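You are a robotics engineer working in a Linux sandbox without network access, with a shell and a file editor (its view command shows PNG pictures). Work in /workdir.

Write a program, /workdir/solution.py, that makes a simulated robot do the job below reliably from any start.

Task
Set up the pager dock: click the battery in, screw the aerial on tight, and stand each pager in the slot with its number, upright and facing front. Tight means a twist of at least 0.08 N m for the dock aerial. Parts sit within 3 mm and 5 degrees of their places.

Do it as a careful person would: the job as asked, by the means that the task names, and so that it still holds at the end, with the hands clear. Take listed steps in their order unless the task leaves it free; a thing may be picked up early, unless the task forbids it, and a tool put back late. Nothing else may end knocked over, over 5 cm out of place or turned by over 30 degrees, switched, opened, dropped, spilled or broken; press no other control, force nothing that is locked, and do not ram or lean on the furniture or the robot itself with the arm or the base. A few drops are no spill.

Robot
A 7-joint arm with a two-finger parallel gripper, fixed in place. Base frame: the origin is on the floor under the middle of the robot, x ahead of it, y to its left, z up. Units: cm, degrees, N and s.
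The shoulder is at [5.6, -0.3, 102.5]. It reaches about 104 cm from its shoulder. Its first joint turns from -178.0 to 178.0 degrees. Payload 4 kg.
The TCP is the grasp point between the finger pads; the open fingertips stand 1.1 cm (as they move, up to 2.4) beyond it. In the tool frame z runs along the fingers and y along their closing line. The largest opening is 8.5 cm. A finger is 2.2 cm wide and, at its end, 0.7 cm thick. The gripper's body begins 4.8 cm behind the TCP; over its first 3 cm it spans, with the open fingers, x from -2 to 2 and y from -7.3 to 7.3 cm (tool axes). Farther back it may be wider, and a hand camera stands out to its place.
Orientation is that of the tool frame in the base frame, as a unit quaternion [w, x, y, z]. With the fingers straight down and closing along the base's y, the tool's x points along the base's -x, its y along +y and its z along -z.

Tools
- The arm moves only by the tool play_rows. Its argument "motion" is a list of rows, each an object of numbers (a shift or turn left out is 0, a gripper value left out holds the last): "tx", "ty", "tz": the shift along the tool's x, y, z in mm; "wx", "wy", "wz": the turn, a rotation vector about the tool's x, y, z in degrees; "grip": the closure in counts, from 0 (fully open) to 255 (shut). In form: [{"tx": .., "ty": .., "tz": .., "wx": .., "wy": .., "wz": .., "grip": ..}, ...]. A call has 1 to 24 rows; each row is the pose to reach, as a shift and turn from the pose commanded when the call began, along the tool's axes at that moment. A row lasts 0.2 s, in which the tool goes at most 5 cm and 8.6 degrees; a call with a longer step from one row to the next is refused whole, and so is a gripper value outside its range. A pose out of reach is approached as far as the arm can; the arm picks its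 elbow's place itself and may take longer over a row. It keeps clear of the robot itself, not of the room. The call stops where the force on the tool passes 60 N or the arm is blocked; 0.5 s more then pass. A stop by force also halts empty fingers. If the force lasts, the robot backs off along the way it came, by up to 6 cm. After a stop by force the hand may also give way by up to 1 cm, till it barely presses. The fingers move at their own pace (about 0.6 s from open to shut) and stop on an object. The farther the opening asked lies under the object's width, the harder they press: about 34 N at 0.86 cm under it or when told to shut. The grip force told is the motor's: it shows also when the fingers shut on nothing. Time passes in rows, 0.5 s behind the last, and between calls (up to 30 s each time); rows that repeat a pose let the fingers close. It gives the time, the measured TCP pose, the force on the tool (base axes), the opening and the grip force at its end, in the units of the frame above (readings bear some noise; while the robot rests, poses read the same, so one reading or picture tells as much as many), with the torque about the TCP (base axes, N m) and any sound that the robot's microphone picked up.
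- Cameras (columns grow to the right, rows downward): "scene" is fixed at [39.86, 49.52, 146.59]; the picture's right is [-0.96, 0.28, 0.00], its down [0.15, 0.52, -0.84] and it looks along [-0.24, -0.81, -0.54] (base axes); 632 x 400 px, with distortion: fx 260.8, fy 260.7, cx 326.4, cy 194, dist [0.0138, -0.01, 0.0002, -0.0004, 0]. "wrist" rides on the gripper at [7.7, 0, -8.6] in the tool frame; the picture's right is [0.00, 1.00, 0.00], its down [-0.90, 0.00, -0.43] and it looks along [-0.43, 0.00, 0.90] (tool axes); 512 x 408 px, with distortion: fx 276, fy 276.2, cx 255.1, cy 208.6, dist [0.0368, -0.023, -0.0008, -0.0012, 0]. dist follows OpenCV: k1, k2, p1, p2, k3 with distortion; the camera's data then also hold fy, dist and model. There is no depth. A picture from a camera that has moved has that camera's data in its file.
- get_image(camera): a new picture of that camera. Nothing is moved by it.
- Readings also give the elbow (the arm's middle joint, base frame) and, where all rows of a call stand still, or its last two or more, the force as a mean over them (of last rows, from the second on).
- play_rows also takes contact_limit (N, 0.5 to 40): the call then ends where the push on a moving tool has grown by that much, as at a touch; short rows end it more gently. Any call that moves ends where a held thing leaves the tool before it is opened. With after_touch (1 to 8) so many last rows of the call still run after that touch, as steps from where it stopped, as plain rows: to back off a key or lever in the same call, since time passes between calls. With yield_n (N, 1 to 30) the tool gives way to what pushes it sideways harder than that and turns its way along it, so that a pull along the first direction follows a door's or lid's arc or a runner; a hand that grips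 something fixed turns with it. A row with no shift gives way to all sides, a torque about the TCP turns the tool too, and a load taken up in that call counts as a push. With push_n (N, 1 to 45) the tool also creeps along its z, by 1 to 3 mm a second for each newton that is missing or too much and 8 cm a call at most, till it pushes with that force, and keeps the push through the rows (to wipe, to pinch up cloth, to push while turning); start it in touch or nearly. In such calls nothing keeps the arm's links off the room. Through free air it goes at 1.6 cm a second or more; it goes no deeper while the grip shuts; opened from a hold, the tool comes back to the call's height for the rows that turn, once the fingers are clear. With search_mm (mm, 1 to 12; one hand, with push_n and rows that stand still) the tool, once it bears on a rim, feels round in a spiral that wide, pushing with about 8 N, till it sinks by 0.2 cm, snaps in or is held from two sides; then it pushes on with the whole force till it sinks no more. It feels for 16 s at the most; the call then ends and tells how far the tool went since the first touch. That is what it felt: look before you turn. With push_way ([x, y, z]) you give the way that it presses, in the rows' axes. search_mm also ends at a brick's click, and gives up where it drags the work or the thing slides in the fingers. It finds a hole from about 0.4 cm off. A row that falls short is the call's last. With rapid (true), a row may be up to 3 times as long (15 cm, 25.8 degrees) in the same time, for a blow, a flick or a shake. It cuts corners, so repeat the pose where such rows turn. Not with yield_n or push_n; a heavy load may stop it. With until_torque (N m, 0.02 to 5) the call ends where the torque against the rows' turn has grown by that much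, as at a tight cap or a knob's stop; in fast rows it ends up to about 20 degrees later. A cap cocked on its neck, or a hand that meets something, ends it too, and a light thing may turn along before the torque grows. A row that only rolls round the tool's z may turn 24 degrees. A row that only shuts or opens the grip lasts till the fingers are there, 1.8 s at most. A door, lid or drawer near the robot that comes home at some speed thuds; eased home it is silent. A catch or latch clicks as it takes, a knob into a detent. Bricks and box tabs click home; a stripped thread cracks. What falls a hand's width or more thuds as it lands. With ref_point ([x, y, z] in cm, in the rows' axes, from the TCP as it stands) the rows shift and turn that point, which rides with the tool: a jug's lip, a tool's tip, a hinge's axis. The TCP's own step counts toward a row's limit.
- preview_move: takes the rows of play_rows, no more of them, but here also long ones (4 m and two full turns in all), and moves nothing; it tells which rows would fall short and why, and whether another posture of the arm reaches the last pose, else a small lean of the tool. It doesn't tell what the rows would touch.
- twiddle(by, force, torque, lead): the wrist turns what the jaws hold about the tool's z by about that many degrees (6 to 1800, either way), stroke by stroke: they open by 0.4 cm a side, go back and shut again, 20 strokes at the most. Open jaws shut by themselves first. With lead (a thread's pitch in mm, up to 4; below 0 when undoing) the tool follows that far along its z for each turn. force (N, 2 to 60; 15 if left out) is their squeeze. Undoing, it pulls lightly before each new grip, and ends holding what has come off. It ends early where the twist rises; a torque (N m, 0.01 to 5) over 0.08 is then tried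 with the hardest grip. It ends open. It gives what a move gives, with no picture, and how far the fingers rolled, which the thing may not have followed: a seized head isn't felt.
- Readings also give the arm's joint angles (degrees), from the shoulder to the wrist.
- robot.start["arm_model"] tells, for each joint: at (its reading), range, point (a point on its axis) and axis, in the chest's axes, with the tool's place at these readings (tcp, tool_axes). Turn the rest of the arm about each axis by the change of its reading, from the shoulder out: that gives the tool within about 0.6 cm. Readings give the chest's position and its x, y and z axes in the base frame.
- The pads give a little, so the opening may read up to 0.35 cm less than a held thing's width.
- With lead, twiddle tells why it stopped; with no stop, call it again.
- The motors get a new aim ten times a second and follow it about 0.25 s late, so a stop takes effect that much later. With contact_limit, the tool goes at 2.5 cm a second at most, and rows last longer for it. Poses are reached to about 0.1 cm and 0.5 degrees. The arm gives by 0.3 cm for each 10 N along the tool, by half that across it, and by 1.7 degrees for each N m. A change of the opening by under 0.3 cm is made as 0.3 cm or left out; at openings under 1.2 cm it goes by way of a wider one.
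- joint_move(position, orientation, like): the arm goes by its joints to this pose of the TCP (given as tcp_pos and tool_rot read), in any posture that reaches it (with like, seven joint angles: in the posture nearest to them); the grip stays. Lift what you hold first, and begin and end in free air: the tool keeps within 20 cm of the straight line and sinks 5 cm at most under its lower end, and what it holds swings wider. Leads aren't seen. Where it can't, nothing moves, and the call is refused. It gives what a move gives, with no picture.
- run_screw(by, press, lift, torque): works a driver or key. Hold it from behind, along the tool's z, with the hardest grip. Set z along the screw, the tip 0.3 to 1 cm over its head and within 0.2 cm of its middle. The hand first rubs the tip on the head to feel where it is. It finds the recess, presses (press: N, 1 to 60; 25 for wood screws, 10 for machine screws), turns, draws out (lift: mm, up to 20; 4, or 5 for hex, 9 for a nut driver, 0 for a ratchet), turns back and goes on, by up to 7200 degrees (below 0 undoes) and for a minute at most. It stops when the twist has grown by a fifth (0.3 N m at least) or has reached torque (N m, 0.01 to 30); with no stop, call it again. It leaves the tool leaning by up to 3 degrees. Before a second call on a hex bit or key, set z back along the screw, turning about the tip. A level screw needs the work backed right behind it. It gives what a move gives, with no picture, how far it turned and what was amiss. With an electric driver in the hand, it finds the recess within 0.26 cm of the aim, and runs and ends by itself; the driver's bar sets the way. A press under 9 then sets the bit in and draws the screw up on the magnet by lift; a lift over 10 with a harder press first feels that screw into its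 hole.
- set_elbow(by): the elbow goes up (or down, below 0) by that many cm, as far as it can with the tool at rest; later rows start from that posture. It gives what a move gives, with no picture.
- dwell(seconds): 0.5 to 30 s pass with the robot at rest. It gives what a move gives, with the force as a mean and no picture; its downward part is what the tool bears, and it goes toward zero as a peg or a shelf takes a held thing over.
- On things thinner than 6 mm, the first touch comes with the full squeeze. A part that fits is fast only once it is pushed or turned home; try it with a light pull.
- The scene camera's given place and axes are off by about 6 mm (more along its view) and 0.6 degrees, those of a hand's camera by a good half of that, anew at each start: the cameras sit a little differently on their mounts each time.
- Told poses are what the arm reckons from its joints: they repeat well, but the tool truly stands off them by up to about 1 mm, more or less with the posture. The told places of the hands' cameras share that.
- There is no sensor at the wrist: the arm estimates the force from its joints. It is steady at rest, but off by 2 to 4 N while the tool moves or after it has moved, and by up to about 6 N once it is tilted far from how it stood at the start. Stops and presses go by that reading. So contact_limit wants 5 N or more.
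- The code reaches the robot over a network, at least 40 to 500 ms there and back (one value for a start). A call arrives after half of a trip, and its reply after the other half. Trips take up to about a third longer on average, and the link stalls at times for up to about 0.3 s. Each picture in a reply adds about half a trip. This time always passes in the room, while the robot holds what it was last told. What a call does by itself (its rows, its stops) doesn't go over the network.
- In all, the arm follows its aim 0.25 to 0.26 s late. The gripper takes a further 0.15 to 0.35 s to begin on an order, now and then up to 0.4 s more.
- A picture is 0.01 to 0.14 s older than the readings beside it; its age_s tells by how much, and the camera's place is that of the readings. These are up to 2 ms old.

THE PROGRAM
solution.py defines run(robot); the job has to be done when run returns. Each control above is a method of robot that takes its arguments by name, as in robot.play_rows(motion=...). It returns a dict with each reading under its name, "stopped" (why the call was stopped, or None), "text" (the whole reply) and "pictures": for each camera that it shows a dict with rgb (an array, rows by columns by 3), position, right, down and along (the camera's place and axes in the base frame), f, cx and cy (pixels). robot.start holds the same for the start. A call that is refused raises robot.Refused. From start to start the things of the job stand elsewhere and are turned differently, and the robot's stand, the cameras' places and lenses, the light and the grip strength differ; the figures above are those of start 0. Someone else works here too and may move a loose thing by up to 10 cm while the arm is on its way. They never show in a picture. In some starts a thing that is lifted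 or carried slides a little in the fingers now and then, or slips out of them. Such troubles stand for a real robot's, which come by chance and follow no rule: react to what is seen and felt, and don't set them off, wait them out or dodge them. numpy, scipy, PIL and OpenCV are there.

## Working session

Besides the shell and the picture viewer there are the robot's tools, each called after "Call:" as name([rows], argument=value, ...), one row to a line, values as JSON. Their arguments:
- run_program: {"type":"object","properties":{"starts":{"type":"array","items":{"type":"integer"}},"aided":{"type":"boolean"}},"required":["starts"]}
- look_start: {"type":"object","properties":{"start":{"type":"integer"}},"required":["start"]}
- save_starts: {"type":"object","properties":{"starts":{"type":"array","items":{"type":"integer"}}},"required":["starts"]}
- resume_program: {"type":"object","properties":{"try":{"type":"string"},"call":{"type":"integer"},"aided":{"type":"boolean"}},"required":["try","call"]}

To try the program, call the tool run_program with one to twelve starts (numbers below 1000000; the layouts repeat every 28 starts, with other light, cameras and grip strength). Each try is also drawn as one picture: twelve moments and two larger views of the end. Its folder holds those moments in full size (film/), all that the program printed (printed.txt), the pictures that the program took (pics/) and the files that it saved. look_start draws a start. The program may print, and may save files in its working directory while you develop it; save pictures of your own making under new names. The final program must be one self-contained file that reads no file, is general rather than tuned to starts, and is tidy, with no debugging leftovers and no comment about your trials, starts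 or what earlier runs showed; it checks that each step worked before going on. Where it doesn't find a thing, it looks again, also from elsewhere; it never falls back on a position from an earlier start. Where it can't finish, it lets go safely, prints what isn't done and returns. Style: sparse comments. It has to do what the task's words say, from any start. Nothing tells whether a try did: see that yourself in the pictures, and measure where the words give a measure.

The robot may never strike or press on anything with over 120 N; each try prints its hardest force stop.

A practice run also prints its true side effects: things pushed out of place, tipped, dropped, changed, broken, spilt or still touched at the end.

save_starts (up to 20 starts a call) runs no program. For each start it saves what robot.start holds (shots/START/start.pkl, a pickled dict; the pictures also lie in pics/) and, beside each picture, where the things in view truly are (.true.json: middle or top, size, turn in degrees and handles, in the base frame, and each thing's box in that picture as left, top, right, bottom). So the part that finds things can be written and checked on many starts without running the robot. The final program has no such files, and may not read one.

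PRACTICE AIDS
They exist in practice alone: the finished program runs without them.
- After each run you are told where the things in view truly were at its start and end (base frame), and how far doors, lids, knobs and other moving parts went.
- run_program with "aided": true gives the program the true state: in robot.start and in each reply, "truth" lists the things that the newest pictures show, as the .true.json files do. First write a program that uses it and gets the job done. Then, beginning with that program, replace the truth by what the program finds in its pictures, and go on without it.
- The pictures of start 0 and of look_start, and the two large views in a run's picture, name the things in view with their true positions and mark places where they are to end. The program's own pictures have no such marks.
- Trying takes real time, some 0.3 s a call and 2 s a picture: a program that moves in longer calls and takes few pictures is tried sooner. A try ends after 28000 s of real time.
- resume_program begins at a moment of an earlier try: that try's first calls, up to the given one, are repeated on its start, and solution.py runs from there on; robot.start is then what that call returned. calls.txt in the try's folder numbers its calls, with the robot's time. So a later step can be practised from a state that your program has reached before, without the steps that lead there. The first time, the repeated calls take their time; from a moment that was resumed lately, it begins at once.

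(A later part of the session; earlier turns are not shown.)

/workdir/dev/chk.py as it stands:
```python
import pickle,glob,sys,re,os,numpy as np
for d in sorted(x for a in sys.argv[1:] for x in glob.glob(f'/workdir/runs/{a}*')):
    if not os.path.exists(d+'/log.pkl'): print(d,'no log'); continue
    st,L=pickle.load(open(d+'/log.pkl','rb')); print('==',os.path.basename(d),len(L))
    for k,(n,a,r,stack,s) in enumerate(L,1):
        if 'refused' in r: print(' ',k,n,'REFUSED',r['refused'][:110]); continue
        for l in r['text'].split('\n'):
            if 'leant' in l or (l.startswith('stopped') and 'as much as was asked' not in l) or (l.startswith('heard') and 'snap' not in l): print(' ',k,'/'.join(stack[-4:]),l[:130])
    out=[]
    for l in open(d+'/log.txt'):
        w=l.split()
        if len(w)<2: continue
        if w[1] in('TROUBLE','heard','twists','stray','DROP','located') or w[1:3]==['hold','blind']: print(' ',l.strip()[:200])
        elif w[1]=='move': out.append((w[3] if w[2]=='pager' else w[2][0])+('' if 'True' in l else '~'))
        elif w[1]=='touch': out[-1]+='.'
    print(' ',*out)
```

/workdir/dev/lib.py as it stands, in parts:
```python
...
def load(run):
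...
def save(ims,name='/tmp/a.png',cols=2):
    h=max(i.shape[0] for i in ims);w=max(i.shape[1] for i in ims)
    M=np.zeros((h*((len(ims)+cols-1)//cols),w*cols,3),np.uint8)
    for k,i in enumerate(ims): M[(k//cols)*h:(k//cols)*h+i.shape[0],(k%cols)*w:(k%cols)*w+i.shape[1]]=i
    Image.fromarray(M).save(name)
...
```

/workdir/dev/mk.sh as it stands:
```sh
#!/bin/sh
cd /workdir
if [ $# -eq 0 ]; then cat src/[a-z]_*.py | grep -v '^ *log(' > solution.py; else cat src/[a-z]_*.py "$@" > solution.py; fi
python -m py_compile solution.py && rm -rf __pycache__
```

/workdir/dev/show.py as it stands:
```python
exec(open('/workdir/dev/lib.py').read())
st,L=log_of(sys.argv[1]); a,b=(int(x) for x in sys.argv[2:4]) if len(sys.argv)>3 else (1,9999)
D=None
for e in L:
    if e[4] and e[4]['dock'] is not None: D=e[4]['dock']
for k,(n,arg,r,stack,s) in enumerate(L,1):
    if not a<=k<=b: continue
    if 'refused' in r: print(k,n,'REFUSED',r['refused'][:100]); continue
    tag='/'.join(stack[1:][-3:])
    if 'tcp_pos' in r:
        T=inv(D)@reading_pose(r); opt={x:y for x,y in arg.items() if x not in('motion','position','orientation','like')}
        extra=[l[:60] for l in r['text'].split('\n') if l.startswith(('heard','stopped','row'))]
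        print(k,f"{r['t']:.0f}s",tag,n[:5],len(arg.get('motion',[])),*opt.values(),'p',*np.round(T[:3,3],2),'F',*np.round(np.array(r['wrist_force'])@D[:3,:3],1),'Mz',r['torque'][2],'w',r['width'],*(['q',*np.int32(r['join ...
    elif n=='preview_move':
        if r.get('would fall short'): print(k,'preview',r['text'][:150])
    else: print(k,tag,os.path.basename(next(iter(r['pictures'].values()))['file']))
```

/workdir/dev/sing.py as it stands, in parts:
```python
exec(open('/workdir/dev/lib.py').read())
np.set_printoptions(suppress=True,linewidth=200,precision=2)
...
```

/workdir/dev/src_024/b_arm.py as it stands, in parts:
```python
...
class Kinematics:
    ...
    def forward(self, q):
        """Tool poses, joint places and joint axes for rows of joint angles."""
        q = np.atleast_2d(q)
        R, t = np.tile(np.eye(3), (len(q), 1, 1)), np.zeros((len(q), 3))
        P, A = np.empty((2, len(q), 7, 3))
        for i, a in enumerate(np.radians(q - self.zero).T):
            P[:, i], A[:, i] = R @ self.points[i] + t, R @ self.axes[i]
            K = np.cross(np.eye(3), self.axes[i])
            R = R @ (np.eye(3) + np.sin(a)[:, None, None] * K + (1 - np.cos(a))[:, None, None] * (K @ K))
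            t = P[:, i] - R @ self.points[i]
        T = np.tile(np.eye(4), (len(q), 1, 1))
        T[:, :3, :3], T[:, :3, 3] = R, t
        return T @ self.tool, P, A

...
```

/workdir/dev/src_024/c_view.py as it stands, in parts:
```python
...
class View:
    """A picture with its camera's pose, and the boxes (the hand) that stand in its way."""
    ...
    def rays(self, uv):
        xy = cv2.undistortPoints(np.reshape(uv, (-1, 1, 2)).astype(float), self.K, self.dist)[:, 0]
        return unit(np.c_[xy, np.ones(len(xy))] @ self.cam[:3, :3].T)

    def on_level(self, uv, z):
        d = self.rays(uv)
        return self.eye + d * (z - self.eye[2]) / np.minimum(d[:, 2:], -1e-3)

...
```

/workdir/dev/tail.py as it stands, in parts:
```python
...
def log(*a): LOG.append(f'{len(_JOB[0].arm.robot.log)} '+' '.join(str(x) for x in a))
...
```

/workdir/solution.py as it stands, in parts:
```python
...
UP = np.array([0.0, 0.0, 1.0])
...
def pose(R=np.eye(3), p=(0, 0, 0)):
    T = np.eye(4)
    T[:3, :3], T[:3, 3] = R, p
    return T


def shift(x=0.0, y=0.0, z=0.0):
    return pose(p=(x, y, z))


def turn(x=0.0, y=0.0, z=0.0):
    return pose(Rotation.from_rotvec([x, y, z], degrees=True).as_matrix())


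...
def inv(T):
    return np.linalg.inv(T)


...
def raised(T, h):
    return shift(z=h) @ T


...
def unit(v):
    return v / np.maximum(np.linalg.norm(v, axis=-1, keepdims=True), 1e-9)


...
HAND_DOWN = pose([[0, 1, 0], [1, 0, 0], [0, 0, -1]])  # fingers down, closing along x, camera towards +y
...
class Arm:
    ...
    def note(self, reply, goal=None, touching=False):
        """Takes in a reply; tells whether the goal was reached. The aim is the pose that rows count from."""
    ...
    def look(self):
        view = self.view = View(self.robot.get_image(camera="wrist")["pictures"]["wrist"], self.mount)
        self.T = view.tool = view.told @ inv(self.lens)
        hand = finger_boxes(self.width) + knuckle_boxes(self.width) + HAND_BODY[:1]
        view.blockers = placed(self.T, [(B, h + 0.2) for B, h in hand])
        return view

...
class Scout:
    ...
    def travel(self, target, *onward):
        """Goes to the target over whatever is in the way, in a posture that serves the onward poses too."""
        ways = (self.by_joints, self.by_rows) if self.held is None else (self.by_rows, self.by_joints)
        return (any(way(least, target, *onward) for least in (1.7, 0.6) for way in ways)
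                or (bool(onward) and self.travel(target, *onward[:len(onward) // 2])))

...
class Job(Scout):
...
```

```bash
cd /workdir; ulimit -v 2800000; cat runs/018_start10/printed.txt | cut -c1-150 | tail; timeout 100 python dev/chk.py 018_start10 | cut -c1-140 | awk 'NR<6 || /TROUBLE/ || / b/' | tail -14; python - <<'EOF'
from PIL import Image
import glob,numpy as np
ims=[np.array(Image.open(glob.glob(f'/workdir/shots/{n}/pics/*scene.png')[0]).convert('RGB')) for n in (10,11,12,17,18,0)]
Image.fromarray(np.vstack([np.hstack(ims[i:i+2]) for i in (0,2,4)])).save('/tmp/a.png')
EOF
```

```text
Trouble: no way to the place for the battery.
Trouble: no way to the place for the battery.
Trouble: no way to the place for the battery.
Trouble: couldn't get hold of the battery the right way.
Trouble: the fingers met something.
Trouble: no room for the hand at the aerial.
Trouble: the pager 4 doesn't go into its place.
Trouble: dropped.
Not done: battery, aerial, pager 4.
cpu 435
  1920 located battery ([58.6, 13.2, 92.0], [15.6, 8.1, 1.1], 'up', [0.0, 0.0, 1.0])
  1932 TROUBLE no way to the place for the battery
  1947 located battery ([58.6, 13.3, 92.0], [15.5, 8.2, 1.1], 'up', [0.0, 0.0, 1.0])
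  1958 TROUBLE no way to the place for the battery
  1973 located battery ([58.6, 13.3, 92.0], [15.6, 8.2, 1.1], 'up', [0.0, 0.0, 1.0])
  1985 TROUBLE no way to the place for the battery
  1998 located battery ([58.6, 13.3, 92.0], [15.5, 8.2, 1.1], 'up', [0.0, 0.0, 1.0])
  2115 TROUBLE couldn't get hold of the battery the right way
  2122 located battery ([58.7, 13.1, 92.0], [15.7, 8.3, 1.1], 'up', [0.0, 0.0, 1.0])
  2159 TROUBLE the fingers met something
  2161 TROUBLE no room for the hand at the aerial
  2264 TROUBLE the pager 4 doesn't go into its place
  2417 TROUBLE dropped
  b b b b~ b~ b~ b~ b~ a a 4 4. 4~ 4. 4~ 4. 4. 4. 4~ 4.. 3 3. 7 7. 2~ 2 2~ 2~ 2~ 2. 6~ 6 6~ 6. 1 1. 5 5. b~ b b b b b b~ b~ b~ b~ b~ b~ b~ b
```

View /tmp/a.png

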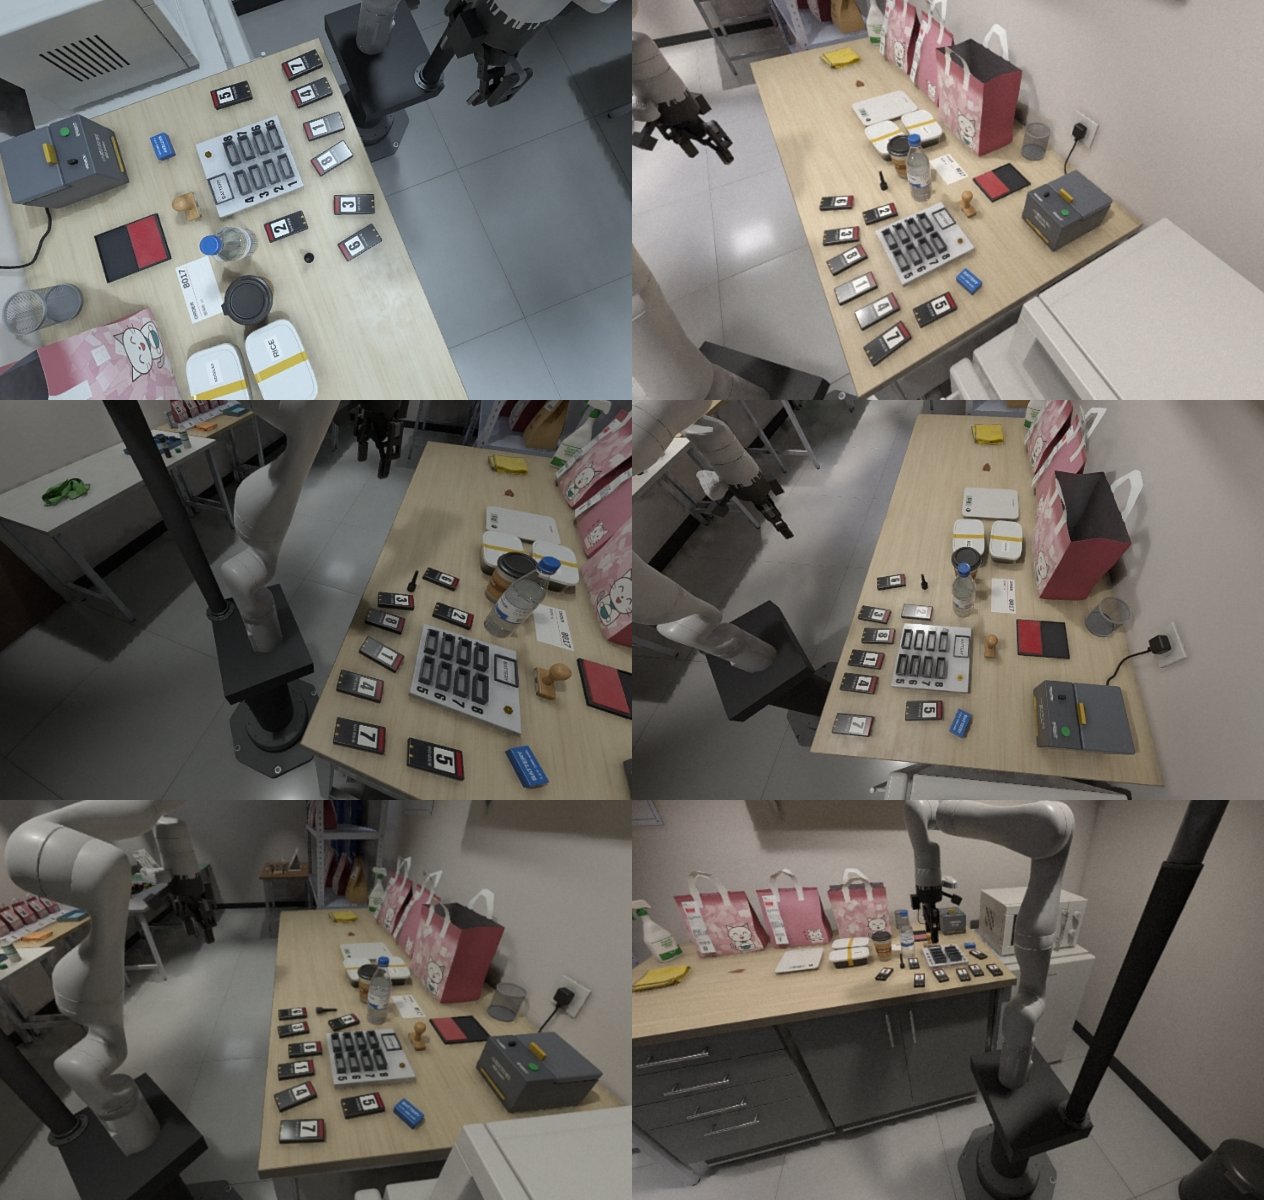

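Call:
save_starts(starts=[122,150,178,206,234,262,290,123,151,179,124,152,180,137,165,193,129,157,130,158])

```text
shots/122: start.pkl, pics/000_scene.true.json, pics/000_wrist.true.json
shots/150: start.pkl, pics/000_scene.true.json, pics/000_wrist.true.json
shots/178: start.pkl, pics/000_scene.true.json, pics/000_wrist.true.json
shots/206: start.pkl, pics/000_scene.true.json, pics/000_wrist.true.json
shots/234: start.pkl, pics/000_scene.true.json, pics/000_wrist.true.json
shots/262: start.pkl, pics/000_scene.true.json, pics/000_wrist.true.json
shots/290: start.pkl, pics/000_scene.true.json, pics/000_wrist.true.json
shots/123: start.pkl, pics/000_scene.true.json, pics/000_wrist.true.json
shots/151: start.pkl, pics/000_scene.true.json, pics/000_wrist.true.json
shots/179: start.pkl, pics/000_scene.true.json, pics/000_wrist.true.json
shots/124: start.pkl, pics/000_scene.true.json, pics/000_wrist.true.json
shots/152: start.pkl, pics/000_scene.true.json, pics/000_wrist.true.json
shots/180: start.pkl, pics/000_scene.true.json, pics/000_wrist.true.json
shots/137: start.pkl, pics/000_scene.true.json, pics/000_wrist.true.json
shots/165: start.pkl, pics/000_scene.true.json, pics/000_wrist.true.json
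shots/193: start.pkl, pics/000_scene.true.json, pics/000_wrist.true.json
shots/129: start.pkl, pics/000_scene.true.json, pics/000_wrist.true.json
shots/157: start.pkl, pics/000_scene.true.json, pics/000_wrist.true.json
shots/130: start.pkl, pics/000_scene.true.json, pics/000_wrist.true.json
shots/158: start.pkl, pics/000_scene.true.json, pics/000_wrist.true.json
```

```bash
cd /workdir; ulimit -v 2800000; cat > /tmp/s.py <<'EOF'
import pickle,glob,json,numpy as np
rows={}
for s in glob.glob('/workdir/shots/*/start.pkl'):
    st=pickle.load(open(s,'rb')); rows[int(s.split('/')[-2])]=(st['tcp_pos'],st['pictures']['scene']['position'])
for s in glob.glob('/workdir/runs/02[34]*/log.pkl'):
    st,L=pickle.load(open(s,'rb')); rows[int(s.split('/')[-2].split('start')[1])]=(st['tcp_pos'],st['pictures']['scene']['position'])
for l in range(28):
    print(l,np.int32(rows[l][0][:2]),*[f"{n}:{np.int32(np.round(rows[n][1])).tolist()}".replace(' ','') for n in sorted(rows) if n%28==l])
EOF
timeout 300 python /tmp/s.py
```

```text
0 [ 25 -27] 0:[40,50,147] 112:[40,50,163]
1 [ 16 -33] 1:[40,64,147] 113:[22,50,162]
2 [ -5 -37] 2:[22,-65,162] 114:[22,-65,146]
3 [44 -6] 3:[5,64,147] 115:[22,64,147]
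4 [ 34 -14] 4:[5,-50,162] 116:[22,-65,162]
5 [  2 -37] 5:[40,50,147] 117:[40,64,163]
6 [ 35 -11] 6:[5,-50,146] 118:[5,49,147]
7 [ 36 -22] 7:[22,-65,146] 119:[40,50,163]
8 [ 23 -29] 8:[40,-50,162] 120:[5,-65,146]
9 [ 11 -35] 9:[40,65,147] 121:[22,-65,162]
10 [13 35] 10:[40,50,162] 122:[40,50,146] 150:[5,50,146] 178:[5,65,162] 206:[5,65,146] 234:[22,65,146] 262:[22,50,146] 290:[22,65,146]
11 [43 15] 11:[5,-50,162] 123:[5,65,147] 151:[40,50,162] 179:[22,-50,146]
12 [37  2] 12:[5,-50,146] 124:[22,-65,146] 152:[22,-65,162] 180:[22,-65,146]
13 [ 25 -27] 13:[40,50,147]
14 [ 18 -32] 14:[5,-65,146]
15 [ 18 -32] 15:[40,-65,162]
16 [ 41 -20] 16:[5,65,147] 100:[5,-50,147]
17 [37  4] 17:[40,-65,162] 101:[40,65,147] 129:[40,-50,146] 157:[5,50,147]
18 [37  3] 18:[5,-65,147] 102:[22,65,147] 130:[5,-65,146] 158:[40,-65,162]
19 [-11 -35] 19:[40,-65,162] 103:[40,-65,162]
20 [ 44 -11] 20:[22,-65,162] 104:[5,-65,162]
21 [ 13 -34] 21:[22,65,162] 105:[22,-65,162]
22 [ 16 -33] 22:[40,50,147] 106:[40,49,147]
23 [46 -5] 23:[22,-65,146] 107:[40,-65,146]
24 [  5 -37] 24:[40,50,162] 108:[40,-65,146]
25 [36 -8] 25:[22,-50,146] 109:[5,-65,162] 137:[22,-65,146] 165:[5,65,147] 193:[5,-65,162]
26 [ 19 -32] 26:[40,50,147] 110:[5,-65,147]
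27 [ 27 -25] 27:[5,-65,146] 111:[5,-50,162]
```

```bash
cd /workdir; cat > dev/probe.py <<'EOF'


def run(robot):
    job = Job(robot); arm = job.arm
    print(arm.q, arm.T[:3, 3])
    for h in (4, 8):
        print(h, robot.preview_move(motion=arm.rows([raised(arm.T, h)]))["text"][:200])
    job.world.unknown_below -= 1
    T = shift(40, 15, 135) @ turn(z=-90) @ HAND_DOWN
    print(job.travel(T), arm.q, arm.reply["stopped"])
    for eye, at in (((45, -5, 150), (0, 25, 160)), ((50, 10, 150), (0, 15, 130))):
        z = unit(np.subtract(at, eye) * 1.0); x = unit(np.cross(z, UP))
        for s in (1, -1):
            T = pose(np.c_[s * x, s * np.cross(z, x), z], eye) @ inv(arm.lens)
            q = Rotation.from_matrix(T[:3, :3]).as_quat()
            try:
                arm.note(robot.joint_move(position=T[:3, 3].tolist(), orientation=[q[3], *q[:3]])); arm.look(); break
            except robot.Refused as e:
                print(e)
EOF
cat src/[a-z]_*.py | grep -v '^ *log(' > solution.py; cat dev/probe.py >> solution.py
```

```text
(no output)
```

Call:
run_program(starts=[122,150], aided=true)

```text
start 122: the program ran to its end; ended at 3 s after 8 calls; force stops 0; side effects: none; picture: runs/026_start122/film.png
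truly, at the start (base frame, cm): number six pager middle [33.4, 54.2, 91.6], turned -80.0 degrees; number three pager middle [31.5, 45.8, 91.6], turned -110.0 degrees; number eight pager middle [32.3, 34.0, 91.6], turned -79.0 degrees; number one pager middle [31.2, 26.2, 91.6], turned -92.0 degrees; number four pager middle [30.9, 17.3, 91.6], turned -88.0 degrees; number seven pager middle [30.6, 9.9, 91.6], turned -86.0 degrees; number two pager middle [47.5, 44.9, 91.6], turned -91.0 degrees; number five pager middle [48.9, 11.0, 91.6], turned -93.0 degrees; dock battery middle [67.7, 17.4, 92.0], turned 93.0 degrees; dock aerial middle [45.1, 53.2, 94.4], turned -96.0 degrees; pager dock middle [50.5, 29.0, 93.1], turned -90.0 degrees
truly, at the end (base frame, cm): number six pager middle [33.4, 54.2, 91.6], turned -80.0 degrees; number three pager middle [31.5, 45.8, 91.6], turned -110.0 degrees; number eight pager middle [32.3, 34.0, 91.6], turned -79.0 degrees; number one pager middle [31.2, 26.2, 91.6], turned -92.0 degrees; number four pager middle [30.9, 17.3, 91.6], turned -88.0 degrees; number seven pager middle [30.6, 9.9, 91.6], turned -86.0 degrees; number two pager middle [47.5, 44.9, 91.6], turned -91.0 degrees; number five pager middle [48.9, 11.0, 91.6], turned -93.0 degrees; dock battery middle [67.7, 17.4, 92.0], turned 93.0 degrees; dock aerial middle [45.1, 53.2, 94.4], turned -96.0 degrees; pager dock middle [50.5, 29.0, 93.1], turned -90.0 degrees
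[80.9  6.5  0.1 83.5  0.  90.  99.2] [ 11.62  35.73 113.31]
4 every row is in reach
8 every row is in reach
False [80.9  6.5  0.1 83.5  0.  90.  99.2] None
it found no way there; nothing moved
it found no way there; nothing moved
it found no way there; nothing moved
it found no way there; nothing moved

start 150: the program ran to its end; ended at 1 s after 8 calls; force stops 0; side effects: none; picture: runs/026_start150/film.png
truly, at the start (base frame, cm): number six pager middle [33.4, 54.2, 91.6], turned -80.0 degrees; number three pager middle [31.5, 45.8, 91.6], turned -110.0 degrees; number eight pager middle [32.3, 34.0, 91.6], turned -79.0 degrees; number one pager middle [31.2, 26.2, 91.6], turned -92.0 degrees; number four pager middle [30.9, 17.3, 91.6], turned -88.0 degrees; number seven pager middle [30.6, 9.9, 91.6], turned -86.0 degrees; number two pager middle [47.5, 44.9, 91.6], turned -91.0 degrees; number five pager middle [48.9, 11.0, 91.6], turned -93.0 degrees; dock battery middle [67.7, 17.4, 92.0], turned 93.0 degrees; dock aerial middle [45.1, 53.2, 94.4], turned -96.0 degrees; microwave door middle [55.8, -20.4, 99.1], turned to 0.0 degrees (shut 0.0, open 100.0); pager dock middle [50.5, 29.0, 93.1], turned -90.0 degrees
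truly, at the end (base frame, cm): number six pager middle [33.4, 54.2, 91.6], turned -80.0 degrees; number three pager middle [31.5, 45.8, 91.6], turned -110.0 degrees; number eight pager middle [32.3, 34.0, 91.6], turned -79.0 degrees; number one pager middle [31.2, 26.2, 91.6], turned -92.0 degrees; number four pager middle [30.9, 17.3, 91.6], turned -88.0 degrees; number seven pager middle [30.6, 9.9, 91.6], turned -86.0 degrees; number two pager middle [47.5, 44.9, 91.6], turned -91.0 degrees; number five pager middle [48.9, 11.0, 91.6], turned -93.0 degrees; dock battery middle [67.7, 17.4, 92.0], turned 93.0 degrees; dock aerial middle [45.1, 53.2, 94.4], turned -96.0 degrees; microwave door middle [55.8, -20.4, 99.1], turned to 0.0 degrees (shut 0.0, open 100.0); pager dock middle [50.5, 29.0, 93.1], turned -90.0 degrees
truly, parts that move: microwave door turns from 0 (shut) to 100 (open) degrees: 0 at the start, 0 to 0 on the way, 0 at the end
[113.4 -30.7  67.4  86.6  29.  104.1 138.6] [ 37.61   1.71 116.09]
4 every row is in reach
8 every row is in reach
False [113.4 -30.7  67.4  86.6  29.  104.1 138.6] None
it found no way there; nothing moved
it found no way there; nothing moved
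it found no way there; nothing moved
it found no way there; nothing moved
```

```bash
cd /workdir; ulimit -v 2800000; dev/mk.sh dev/tail.py; cat > /tmp/s.py <<'EOF'
exec(open('/workdir/dev/lib.py').read())
np.set_printoptions(precision=1,suppress=True)
def V(n): return View(pickle.load(open(f'/workdir/shots/{n}/start.pkl','rb'))['pictures']['scene'])
for n,uv in ((0,(445,328)),(10,(428,82)),(12,(222,208)),(18,(66,332))):
    v=V(n); print(n,v.eye,[v.on_level(np.array(uv,float),z)[0] for z in (74,76)])
for n,uv in ((0,(553,70)),(12,(118,10))):
    v=V(n); d=v.rays(np.array(uv,float))[0]; print(n,[v.eye+d*s for s in (40,50,55,60,65)])
from PIL import Image
ims=[]
for n in (122,150,178,206,123,165):
    v=V(n); im=v.rgb.copy(); s=np.sign(v.eye[1])
    ims.append(im); cv2.putText(im,str(n),(5,25),0,.8,(255,255,0),2)
Image.fromarray(np.vstack([np.hstack(ims[i:i+2]) for i in (0,2,4)])).save('/tmp/a.png')
for s in sorted(glob.glob('/workdir/shots/*/start.pkl'),key=lambda s:int(s.split('/')[-2])):
    st=pickle.load(open(s,'rb')); n=int(s.split('/')[-2])
    if n>100: print(n,n%28,np.int32(st['tcp_pos']),np.int32(st['joint angles']),np.int32(st['pictures']['scene']['position']))
EOF
timeout 300 python /tmp/s.py
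```

```text
0 [ 39.9  49.5 146.6] [array([-4.5, 18.5, 74. ]), array([-3.3, 19.4, 76. ])]
10 [ 40.   49.9 162.3] [array([-5.1, 18. , 74. ]), array([-4. , 18.8, 76. ])]
12 [  5.2 -49.6 146.5] [array([-5.3, 17.9, 74. ]), array([-5. , 16.1, 76. ])]
18 [  5.4 -64.7 146.6] [array([-5. , 16.7, 74. ]), array([-4.7, 14.4, 76. ])]
0 [array([  7.4,  26.5, 142.6]), array([ -0.7,  20.7, 141.6]), array([ -4.8,  17.9, 141.1]), array([ -8.8,  15. , 140.6]), array([-12.9,  12.1, 140.1])]
12 [array([ -1.9, -11.1, 138.3]), array([ -3.7,  -1.5, 136.2]), array([ -4.6,   3.3, 135.2]), array([ -5.5,   8.1, 134.2]), array([ -6.3,  12.9, 133.2])]
122 10 [ 11  35 113] [80  6  0 83  0 90 99] [ 39  49 146]
123 11 [ 13 -34 120] [-60   7  20  70  -2 103 -99] [  4  64 146]
124 12 [ 10 -36 118] [-63   7  22  73  -2  99 -94] [ 22 -64 146]
129 17 [ 40 -21 113] [ -12   13   26   76   -6   91 -141] [ 40 -49 146]
130 18 [ 13 -35 113] [ -78    6    0   83    0   89 -101] [  5 -64 146]
137 25 [ 36  -9 122] [   1    1   20   72    0  105 -161] [ 21 -64 146]
150 10 [ 37   1 116] [113 -30  67  86  29 104 138] [  5  49 146]
151 11 [ 18 -32 119] [ -50    5   21   73   -2  101 -108] [ 39  49 162]
152 12 [ 44  -3 113] [-134  -30  -86   78  -31  101 -138] [ 22 -64 162]
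157 17 [ 16 -33 117] [ -50    5   25   77   -2   97 -103] [  4  49 146]
158 18 [ 14 -34 113] [ -75    5    0   84    0   89 -104] [ 39 -64 162]
165 25 [ 27 -25 113] [ -46    2    2   87    0   89 -130] [  5  64 146]
178 10 [ 37  -3 118] [106 -29  67  81  28 108 148] [  5  64 162]
179 11 [ 36   9 115] [118 -20  75  87  19  97 138] [ 22 -49 146]
180 12 [ 28 -24 113] [ -45    2    2   87    0   89 -132] [ 21 -64 146]
193 25 [ 32 -18 120] [ -11    2   25   75   -1  102 -143] [  5 -64 162]
206 10 [ 12  35 113] [ 79   6   0  83   0  89 100] [  5  64 146]
234 10 [  8  36 113] [84  7 -2 82  0 90 93] [ 22  64 146]
262 10 [ 43   4 113] [-39  20 -68  78  19  93 153] [ 22  49 146]
290 10 [  5  37 118] [90  8  0 72  0 99 89] [ 21  64 146]
```

View /tmp/a.png

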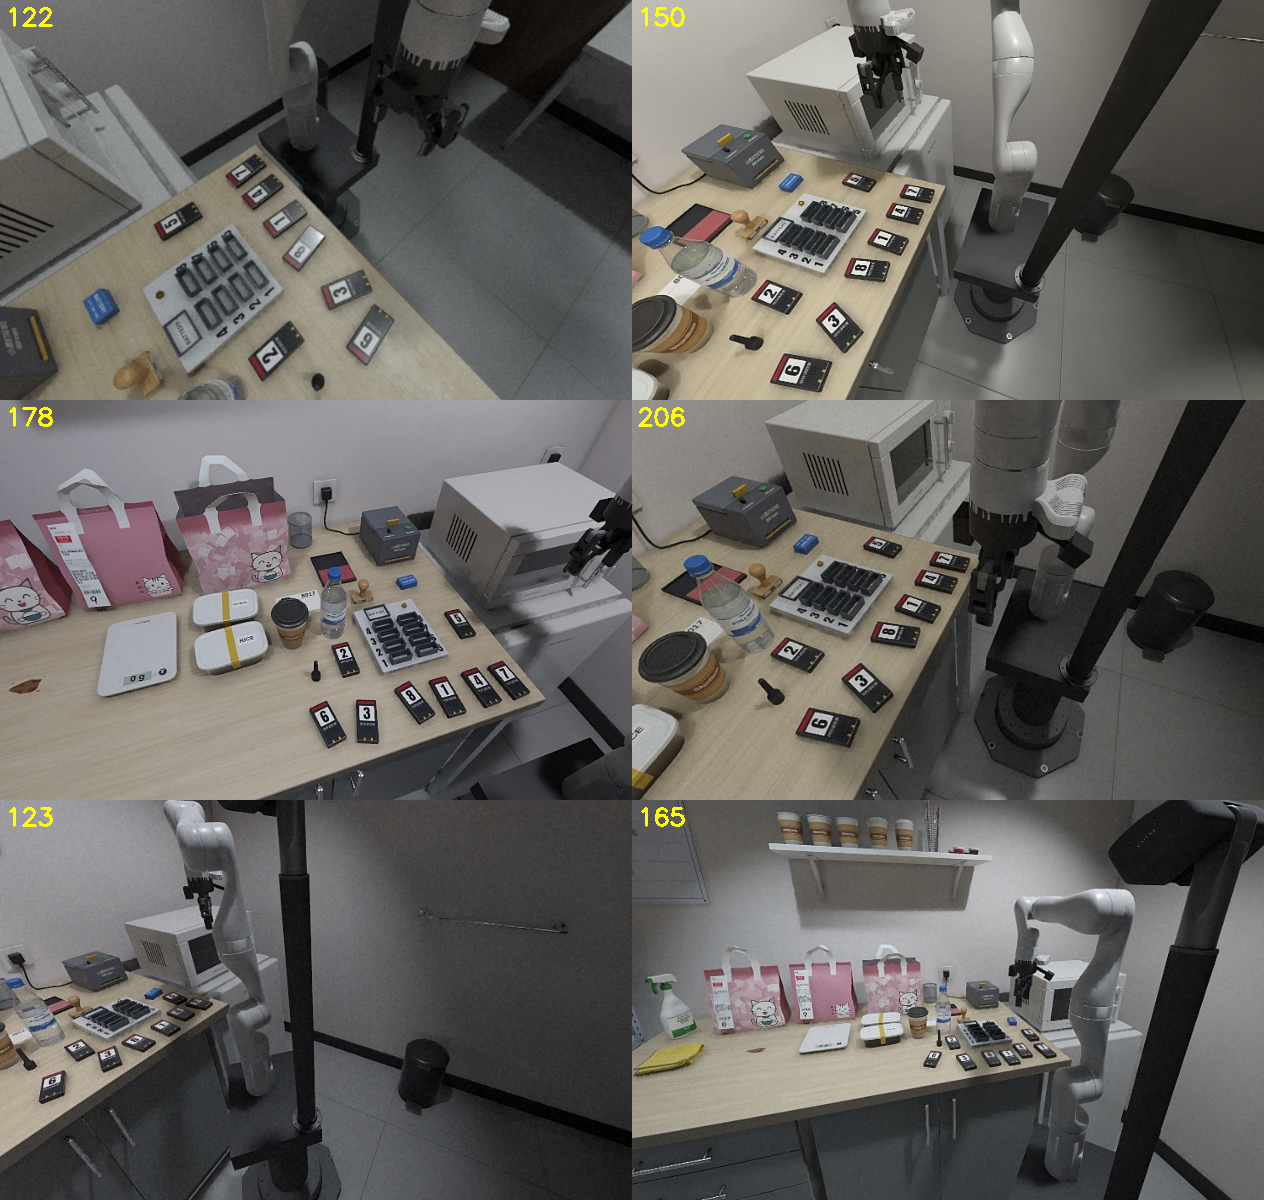

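```bash
cd /workdir; ulimit -v 2800000; awk '$1>=55 && $1<=430' runs/024_start114/log.txt | cut -c1-130; cat dev/tw.py; timeout 100 python dev/tw.py 024_start114 | cut -c1-200 | tail -60; awk '$1>=300 && $1<=345' runs/024_start121/log.txt | cut -c1-130
```

```text
57 sight [-0.19 -0.05  0.  ] 1.0
59 sight [0.04 0.01 0.  ] 0.57
68 touch (0, 0) 0.08
68 in 0.08
72 dock [-0.01 -0.02  0.06] 0.8
72 seat aerial [-0.01  0.01 -0.06 -1.03  0.22  0.  ] 1.0
251 TROUBLE the aerial isn't tight yet
255 dock [ 0.02 -0.19 -0.7 ] 0.78
258 dock [ 0.02 -0.04 -0.13] 0.75
258 seat aerial [ 0.03 -0.01 -0.45 -0.66  0.26  0.  ] 1.0
420 twists [0.11 0.18 0.12 0.21 0.17 0.12 0.24 0.2  0.16 0.04 0.15 0.08 0.12 0.09 0.09 0.05 0.08 0.1  0.06 0.08 0.13 0.05 0.13 0.1
423 dock [ 0.01 -0.11 -0.56] 0.72
423 seat aerial [ 0.06 -0.03 -0.47 -0.82  0.34  0.  ] 1.0
423 move pager 4 True [[0.0, -0.4, -0.9], [0.0, 0.6, 1.9]]
427 sight [ 0.01 -0.05 -0.08] 1.0
429 sight [ 0.    0.04 -0.06] 1.0
import pickle,sys,glob,numpy as np
np.set_printoptions(suppress=True,linewidth=220,precision=2)
for d in sorted(x for a in sys.argv[1:] for x in glob.glob(f'/workdir/runs/{a}*')):
    st,L=pickle.load(open(d+'/log.pkl','rb')); rows=[];cur=None
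    for n,a,r,stack,s in L:
        if stack[-2:]==['tighten','steer'] or stack[-3:-1]==['tighten','steer']:
            m=a['motion']
            if 'grip' in m[0]:
                if m[0]['grip']==255: cur=[r['torque'][2]]; gf=r['gripper_force']; q=r['tool_rot']
                else: cur.append(r['torque'][2]); rows.append(cur); cur=None
            elif cur is not None: cur.append(r['torque'][2])
    if not rows: continue
    print(d[-12:],'grip',gf,'lean %.0f'%np.degrees(np.arccos(2*(q[1]**2+q[2]**2)-1)))
    print(np.array([x for x in rows if len(x)==len(rows[-1])]).T)
024_start114 grip 31.7 lean 40
[[-0.06 -0.25 -0.22 -0.19  0.   -0.19 -0.18 -0.18 -0.24 -0.18 -0.19 -0.11 -0.16 -0.24 -0.18 -0.13 -0.1  -0.28 -0.37 -0.18 -0.3  -0.19 -0.26 -0.4  -0.19 -0.24 -0.24 -0.25 -0.35 -0.23 -0.19 -0.38 -0.16 
  -0.12 -0.22 -0.25 -0.07 -0.14 -0.2  -0.33 -0.16 -0.33 -0.19 -0.18 -0.1  -0.19 -0.44 -0.22 -0.42 -0.36 -0.36 -0.3 ]
 [ 0.02 -0.33 -0.06 -0.12 -0.09 -0.11  0.   -0.16 -0.25 -0.03 -0.32 -0.11 -0.16 -0.11 -0.21 -0.1  -0.05  0.05  0.   -0.02 -0.01  0.03  0.06 -0.19 -0.08 -0.11 -0.16  0.07 -0.17  0.09  0.2   0.25  0.42 
   0.18  0.15  0.14  0.07  0.07  0.12 -0.03  0.06 -0.01  0.05  0.45  0.07  0.    0.27  0.02  0.08  0.13  0.39  0.14]
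 [-0.23 -0.04 -0.08 -0.1  -0.1   0.   -0.18 -0.26 -0.15  0.04 -0.16 -0.01 -0.23 -0.1  -0.21 -0.11  0.    0.   -0.13 -0.09 -0.16  0.05  0.09  0.05  0.02 -0.04 -0.11 -0.17  0.07 -0.01  0.04  0.06  0.05 
   0.04  0.23 -0.03  0.19  0.07  0.12  0.12  0.13  0.03  0.06 -0.02  0.05  0.14  0.04  0.05  0.18  0.23  0.12  0.45]
 [-0.21 -0.2  -0.1  -0.23 -0.16 -0.08 -0.11  0.   -0.02 -0.18 -0.02  0.02 -0.04 -0.14 -0.11  0.13  0.08 -0.09  0.01  0.05 -0.15 -0.21 -0.13 -0.23 -0.07 -0.17 -0.15 -0.22 -0.04  0.24  0.3   0.05  0.15 
   0.37  0.09  0.01  0.2   0.11  0.12  0.17  0.08  0.12  0.12 -0.12  0.05  0.11  0.08  0.07  0.13  0.04  0.33  0.27]
 [-0.13 -0.23 -0.16 -0.2  -0.06 -0.31 -0.19  0.01 -0.13 -0.08 -0.13 -0.09 -0.11 -0.2  -0.29 -0.08 -0.07 -0.19 -0.13 -0.05 -0.21 -0.09 -0.2  -0.2  -0.2  -0.27 -0.16 -0.37 -0.02 -0.04 -0.04 -0.26 -0.09 
   0.16 -0.15 -0.17 -0.14 -0.16 -0.17 -0.13 -0.1  -0.13 -0.13 -0.26 -0.24 -0.02 -0.21 -0.16 -0.11 -0.25  0.08 -0.05]]
300 dock [-0.    0.02 -0.08] 0.81
300 seat pager 7 [ 0.01  0.01 -0.05 -0.33  0.18  0.  ] 1.0
300 move pager 2 False [[0.0, 0.3, -1.0], [0.0, -0.3, 1.9]]
303 sight [-0.02  0.07 -0.08] 1.0
305 sight [ 0.    0.01 -0.09] 0.99
309 hold [-0.01 -0.03  0.09 -0.02 -0.01  0.06] 1.0 1.8
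312 hold [-0.01 -0.04  0.11 -0.34 -0.04  0.12] 0.94 2.4
316 move pager 2 True [[0.0, -0.4, -0.9], [0.0, 1.9, 1.9]]
319 sight [-0.06 -0.04  0.04] 0.99
321 sight [ 0.03 -0.01  0.01] 0.98
325 hold [-0.04  0.01  0.06  0.81 -0.02  0.19] 1.0 1.5
328 hold [-0.04  0.01  0.03  1.22 -0.08  0.2 ] 1.0 1.5
331 touch (0, 0) -0.04
331 in -0.04
336 dock [ 7.1   3.93 10.08] 0.75
336 seat pager 2 [ 0.01 -0.01 -0.06 -0.12  0.13  0.  ] 1.0
336 move pager 6 False [[0.0, 0.0, -1.0], [0.0, 0.0, 1.7]]
339 sight [ 0.02 -0.05 -0.21] 1.0
341 sight [-0.    0.06  0.1 ] 1.0
345 hold [ 0.01 -0.03  0.07 -0.32  0.    0.08] 1.0 1.9
```

```bash
cd /workdir; ulimit -v 2800000; cat > dev/tw2.py <<'EOF'
import pickle,sys,glob,numpy as np
np.set_printoptions(suppress=True,linewidth=250,precision=2)
for d in sorted(x for a in sys.argv[1:] for x in glob.glob(f'/workdir/runs/{a}*/log.pkl')):
    st,L=pickle.load(open(d,'rb')); rows=[];cur=None;W=[];F=[];Q=[]
    for n,a,r,stack,s in L:
        if stack[-2:]==['tighten','steer'] or stack[-3:-1]==['tighten','steer']:
            m=a['motion']
            if 'grip' in m[0]:
                if m[0]['grip']==255: cur=[]; gf=r['gripper_force']; q=r['tool_rot']; W.append(r['width']); Q.append(r['joint angles'])
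                elif cur: rows.append(np.mean(cur)); k=len(cur); cur=None
            elif cur is not None: cur.append(r['torque'][2]); F.append(np.linalg.norm(r['wrist_force']))
    if not rows: continue
    b=np.median(rows[:14])
    print(d.split('/')[3][-8:],'grip %.0f'%gf,'lean %.0f'%np.degrees(np.arccos(min(1,2*(q[1]**2+q[2]**2)-1))),'k',k,'n',len(rows),'w %.2f'%np.mean(W),'F %.1f'%np.mean(F),'b %.2f sd %.2f'%(b,np.std(rows[:14])),np.array(rows[14:30])-b,np.int32(Q[0]),*([np.int32(Q[-1])] if len(rows)>25 else []))
EOF
timeout 300 python dev/tw2.py 022 023 024; timeout 100 python dev/show.py 024_start121 331 336 | cut -c1-150
```

```text
_start11 grip 37 lean 3 k 3 n 18 w 2.18 F 3.5 b -0.03 sd 0.05 [-0.02  0.07  0.28  0.28] [-40  42   0  58   0  79  -4]
_start12 grip 40 lean 2 k 3 n 18 w 2.18 F 3.2 b -0.05 sd 0.04 [0.01 0.08 0.17 0.21] [-51  42   0  58   0  79 -54]
_start13 grip 42 lean 10 k 3 n 18 w 2.18 F 2.3 b 0.14 sd 0.02 [-0.02  0.22  0.37  0.38] [-50  44  -1  55  -7  73  50]
_start22 grip 42 lean 20 k 3 n 18 w 2.20 F 2.8 b 0.10 sd 0.06 [0.03 0.11 0.28 0.45] [-88  48  -2  48 -16  71  60]
_start26 grip 32 lean 20 k 3 n 18 w 2.18 F 2.9 b -0.07 sd 0.05 [0.03 0.06 0.25 0.2 ] [-49  46  -3  53 -13  66  52]
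_start27 grip 44 lean 20 k 3 n 18 w 2.17 F 2.7 b -0.10 sd 0.04 [0.   0.21 0.4  0.47] [-57  48   0  49 -17  72  61]
start100 grip 38 lean 10 k 3 n 18 w 2.16 F 3.5 b -0.11 sd 0.04 [-0.01  0.17  0.4   0.37] [-49  44   0  56  -7  73  51]
start101 grip 41 lean 20 k 3 n 18 w 2.20 F 1.9 b 0.00 sd 0.05 [0.04 0.1  0.4  0.36] [-57  48   0  49 -17  72  61]
start102 grip 38 lean 20 k 3 n 18 w 2.15 F 3.4 b 0.16 sd 0.08 [ 0.02 -0.03  0.11  0.21] [-54  47  -2  52 -15  68  57]
start103 grip 34 lean 20 k 3 n 18 w 2.16 F 2.4 b 0.01 sd 0.06 [-0.14  0.09  0.19  0.17] [-92  48  -1  48 -17  73  65]
start104 grip 41 lean 10 k 3 n 19 w 2.15 F 3.5 b -0.06 sd 0.04 [ 0.   -0.01  0.07  0.19  0.16] [-49  43   1  56  -8  73  51]
start105 grip 31 lean 30 k 3 n 18 w 2.16 F 3.7 b 0.17 sd 0.04 [0.04 0.11 0.3  0.32] [-56  51  -2  48 -24  64  63]
start106 grip 36 lean 20 k 3 n 18 w 2.20 F 2.4 b 0.08 sd 0.04 [-0.03 -0.02  0.18  0.23] [-88  48  -1  48 -16  71  60]
start107 grip 24 lean 20 k 3 n 18 w 2.20 F 2.5 b -0.17 sd 0.05 [0.13 0.12 0.14 0.18] [-57  48   0  48 -17  72  61]
start108 grip 43 lean 10 k 3 n 18 w 2.19 F 2.0 b -0.03 sd 0.05 [0.06 0.08 0.24 0.28] [-55  45  -1  53  -7  75  55]
start109 grip 33 lean 0 k 3 n 18 w 2.18 F 2.0 b -0.03 sd 0.03 [-0.03  0.04  0.27  0.23] [-45  42   0  58   0  79 121]
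start110 grip 33 lean 20 k 3 n 18 w 2.19 F 4.1 b 0.03 sd 0.03 [0.01 0.   0.19 0.17] [-49  46  -2  53 -14  66  52]
start111 grip 38 lean 20 k 3 n 18 w 2.16 F 2.6 b -0.02 sd 0.04 [-0.04  0.09  0.31  0.27] [-57  48   0  49 -17  71  61]
start100 grip 38 lean 10 k 3 n 18 w 2.16 F 2.7 b -0.10 sd 0.05 [-0.01  0.09  0.33  0.46] [-49  44   0  55  -8  73  51]
start112 grip 40 lean 20 k 3 n 18 w 2.16 F 3.0 b 0.06 sd 0.03 [0.03 0.16 0.28 0.15] [-96  49   0  48 -18  74  70]
start113 grip 39 lean 10 k 3 n 18 w 2.21 F 2.6 b 0.11 sd 0.03 [0.07 0.06 0.19 0.14] [-54  45   0  53  -7  75  55]
start114 grip 32 lean 40 k 3 n 55 w 2.18 F 3.4 b -0.13 sd 0.04 [-0.05  0.1   0.14  0.12  0.09  0.11  0.02  0.09  0.14  0.01  0.09  0.02 -0.01  0.02  0.08  0.24] [-99  49  -1  52 -25  62  61] [-106   41  -15   76  -24   31   54]
start115 grip 34 lean 10 k 3 n 20 w 2.18 F 2.9 b 0.09 sd 0.05 [ 0.05 -0.01  0.15  0.08  0.19  0.21] [-50  44  -1  55  -6  73  50]
start116 grip 33 lean 20 k 3 n 18 w 2.16 F 1.6 b 0.10 sd 0.05 [0.02 0.15 0.25 0.29] [-88  48  -2  48 -15  71  60]
start117 grip 37 lean 20 k 3 n 18 w 2.16 F 2.2 b -0.11 sd 0.05 [-0.01  0.12  0.34  0.32] [-92  48  -2  49 -16  72  65]
start118 grip 27 lean 10 k 3 n 18 w 2.17 F 2.9 b 0.22 sd 0.06 [-0.11  0.1   0.2   0.1 ] [-54  45   0  53  -8  75  56]
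start119 grip 42 lean 10 k 3 n 18 w 2.19 F 2.0 b 0.22 sd 0.03 [0.06 0.07 0.2  0.17] [-45  43   0  56  -7  72  46]
start120 grip 31 lean 20 k 3 n 18 w 2.21 F 4.0 b 0.10 sd 0.03 [-0.01  0.16  0.28  0.26] [-92  48  -1  48 -17  73  65]
start121 grip 30 lean 20 k 3 n 18 w 2.15 F 2.3 b -0.13 sd 0.04 [0.05 0.08 0.1  0.17] [-92  48   0  49 -18  73  65]
331 657s insert/lower/glide play_ 3 7 p -12.42 -8.45 8.7 F 1.3 1.9 5.2 Mz -0.27 w 4.48
332 659s insert/let_go/grip play_ 1 p -12.43 -8.47 8.7 F 0.6 2.7 1.5 Mz -0.27 w 5.99
333 661s let_go/rise/glide play_ 7 p -12.44 -8.48 15.55 F 0.5 2.2 0.1 Mz -0.36 w 5.99
334 662s by_joints/follow/glide play_ 1 p -12.44 -8.49 15.52 F 0.6 2.2 0.2 Mz -0.35 w 5.99
335 679s <genexpr>/by_joints/swing_to joint 0 p -10.24 -6.85 19.28 F 0.9 -0.4 -0.2 Mz -0.05 w 5.99
336 dock_views/look_at/look 383_wrist.png
```

```bash
cd /workdir; ulimit -v 2800000; timeout 100 python dev/show.py 024_start121 333 336 q | cut -c1-170; ls runs/024_start121/film; cat > /tmp/s.py <<'EOF'
import pickle,glob,numpy as np
R=[]
for d in sorted(glob.glob('/workdir/runs/02[234]*/log.pkl')):
    st,L=pickle.load(open(d,'rb')); last=st
    for k,(n,a,r,stack,s) in enumerate(L,1):
        if 'tcp_pos' not in r: continue
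        if n=='joint_move':
            dq=np.abs(np.subtract(r['joint angles'],last['joint angles'])); R.append((dq.max(),r['t']-last['t'],np.abs(np.subtract(r['joint angles'],a['like'])).max(),d.split('/')[3],k))
        last=r
A=np.array([r[:3] for r in R]); print(len(A),np.polyfit(A[:,0],A[:,1],1)); p=np.polyval(np.polyfit(A[:,0],A[:,1],1),A[:,0]); e=A[:,1]-p
print(np.percentile(e,[1,10,50,90,99,100]),np.percentile(A[:,2],[50,90,99,100]))
print([(r[3][-8:],r[4],*np.round(r[:3],1).tolist()) for r,x in zip(R,e) if x>4 or r[2]>20 or (r[3]=='024_start121' and r[4]==335)])
st,L=pickle.load(open('/workdir/runs/024_start121/log.pkl','rb')); print(L[334][2]['text'][-200:])
EOF
timeout 300 python /tmp/s.py
```

```text
333 661s let_go/rise/glide play_ 7 p -12.44 -8.48 15.55 F 0.5 2.2 0.1 Mz -0.36 w 5.99 q -38 14 23 125 -54 -29 -148
334 662s by_joints/follow/glide play_ 1 p -12.44 -8.49 15.52 F 0.6 2.2 0.2 Mz -0.35 w 5.99 q -38 14 23 125 -54 -29 -148
335 679s <genexpr>/by_joints/swing_to joint 0 p -10.24 -6.85 19.28 F 0.9 -0.4 -0.2 Mz -0.05 w 5.99 q -79 30 -12 57 10 82 158
336 dock_views/look_at/look 383_wrist.png
00_0s.png
01_38s.png
02_75s.png
03_110s.png
04_170s.png
05_239s.png
06_296s.png
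07_415s.png
08_575s.png
09_760s.png
10_846s.png
11_959s.png
1135 [0.05060717 0.8653647 ]
[-0.57161397 -0.23367143 -0.05198325  0.2052879   1.25529515  4.55468667] [ 1.6         4.50016109 14.73       21.29417745]
[('_start13', 252, 47.5, 4.2, 20.1), ('start102', 80, 44.7, 7.5, 1.0), ('start114', 23, 90.5, 10.0, 1.3), ('start120', 434, 116.4, 6.9, 21.3), ('start121', 335, 306.7, 17.0, 0.2)]
r_force: 0.0
joint angles: [-79.5, 30.2, -12.1, 57.5, 10.4, 82.2, 158.5]
elbow: [9.3, -20.8, 138.91]
chest position: [0.0, 0.01, 102.48]
chest axes: [[1.0, 0.0, 0.0], [0.0, 1.0, 0.0], [0.0, 0.0, 1.0]]
```

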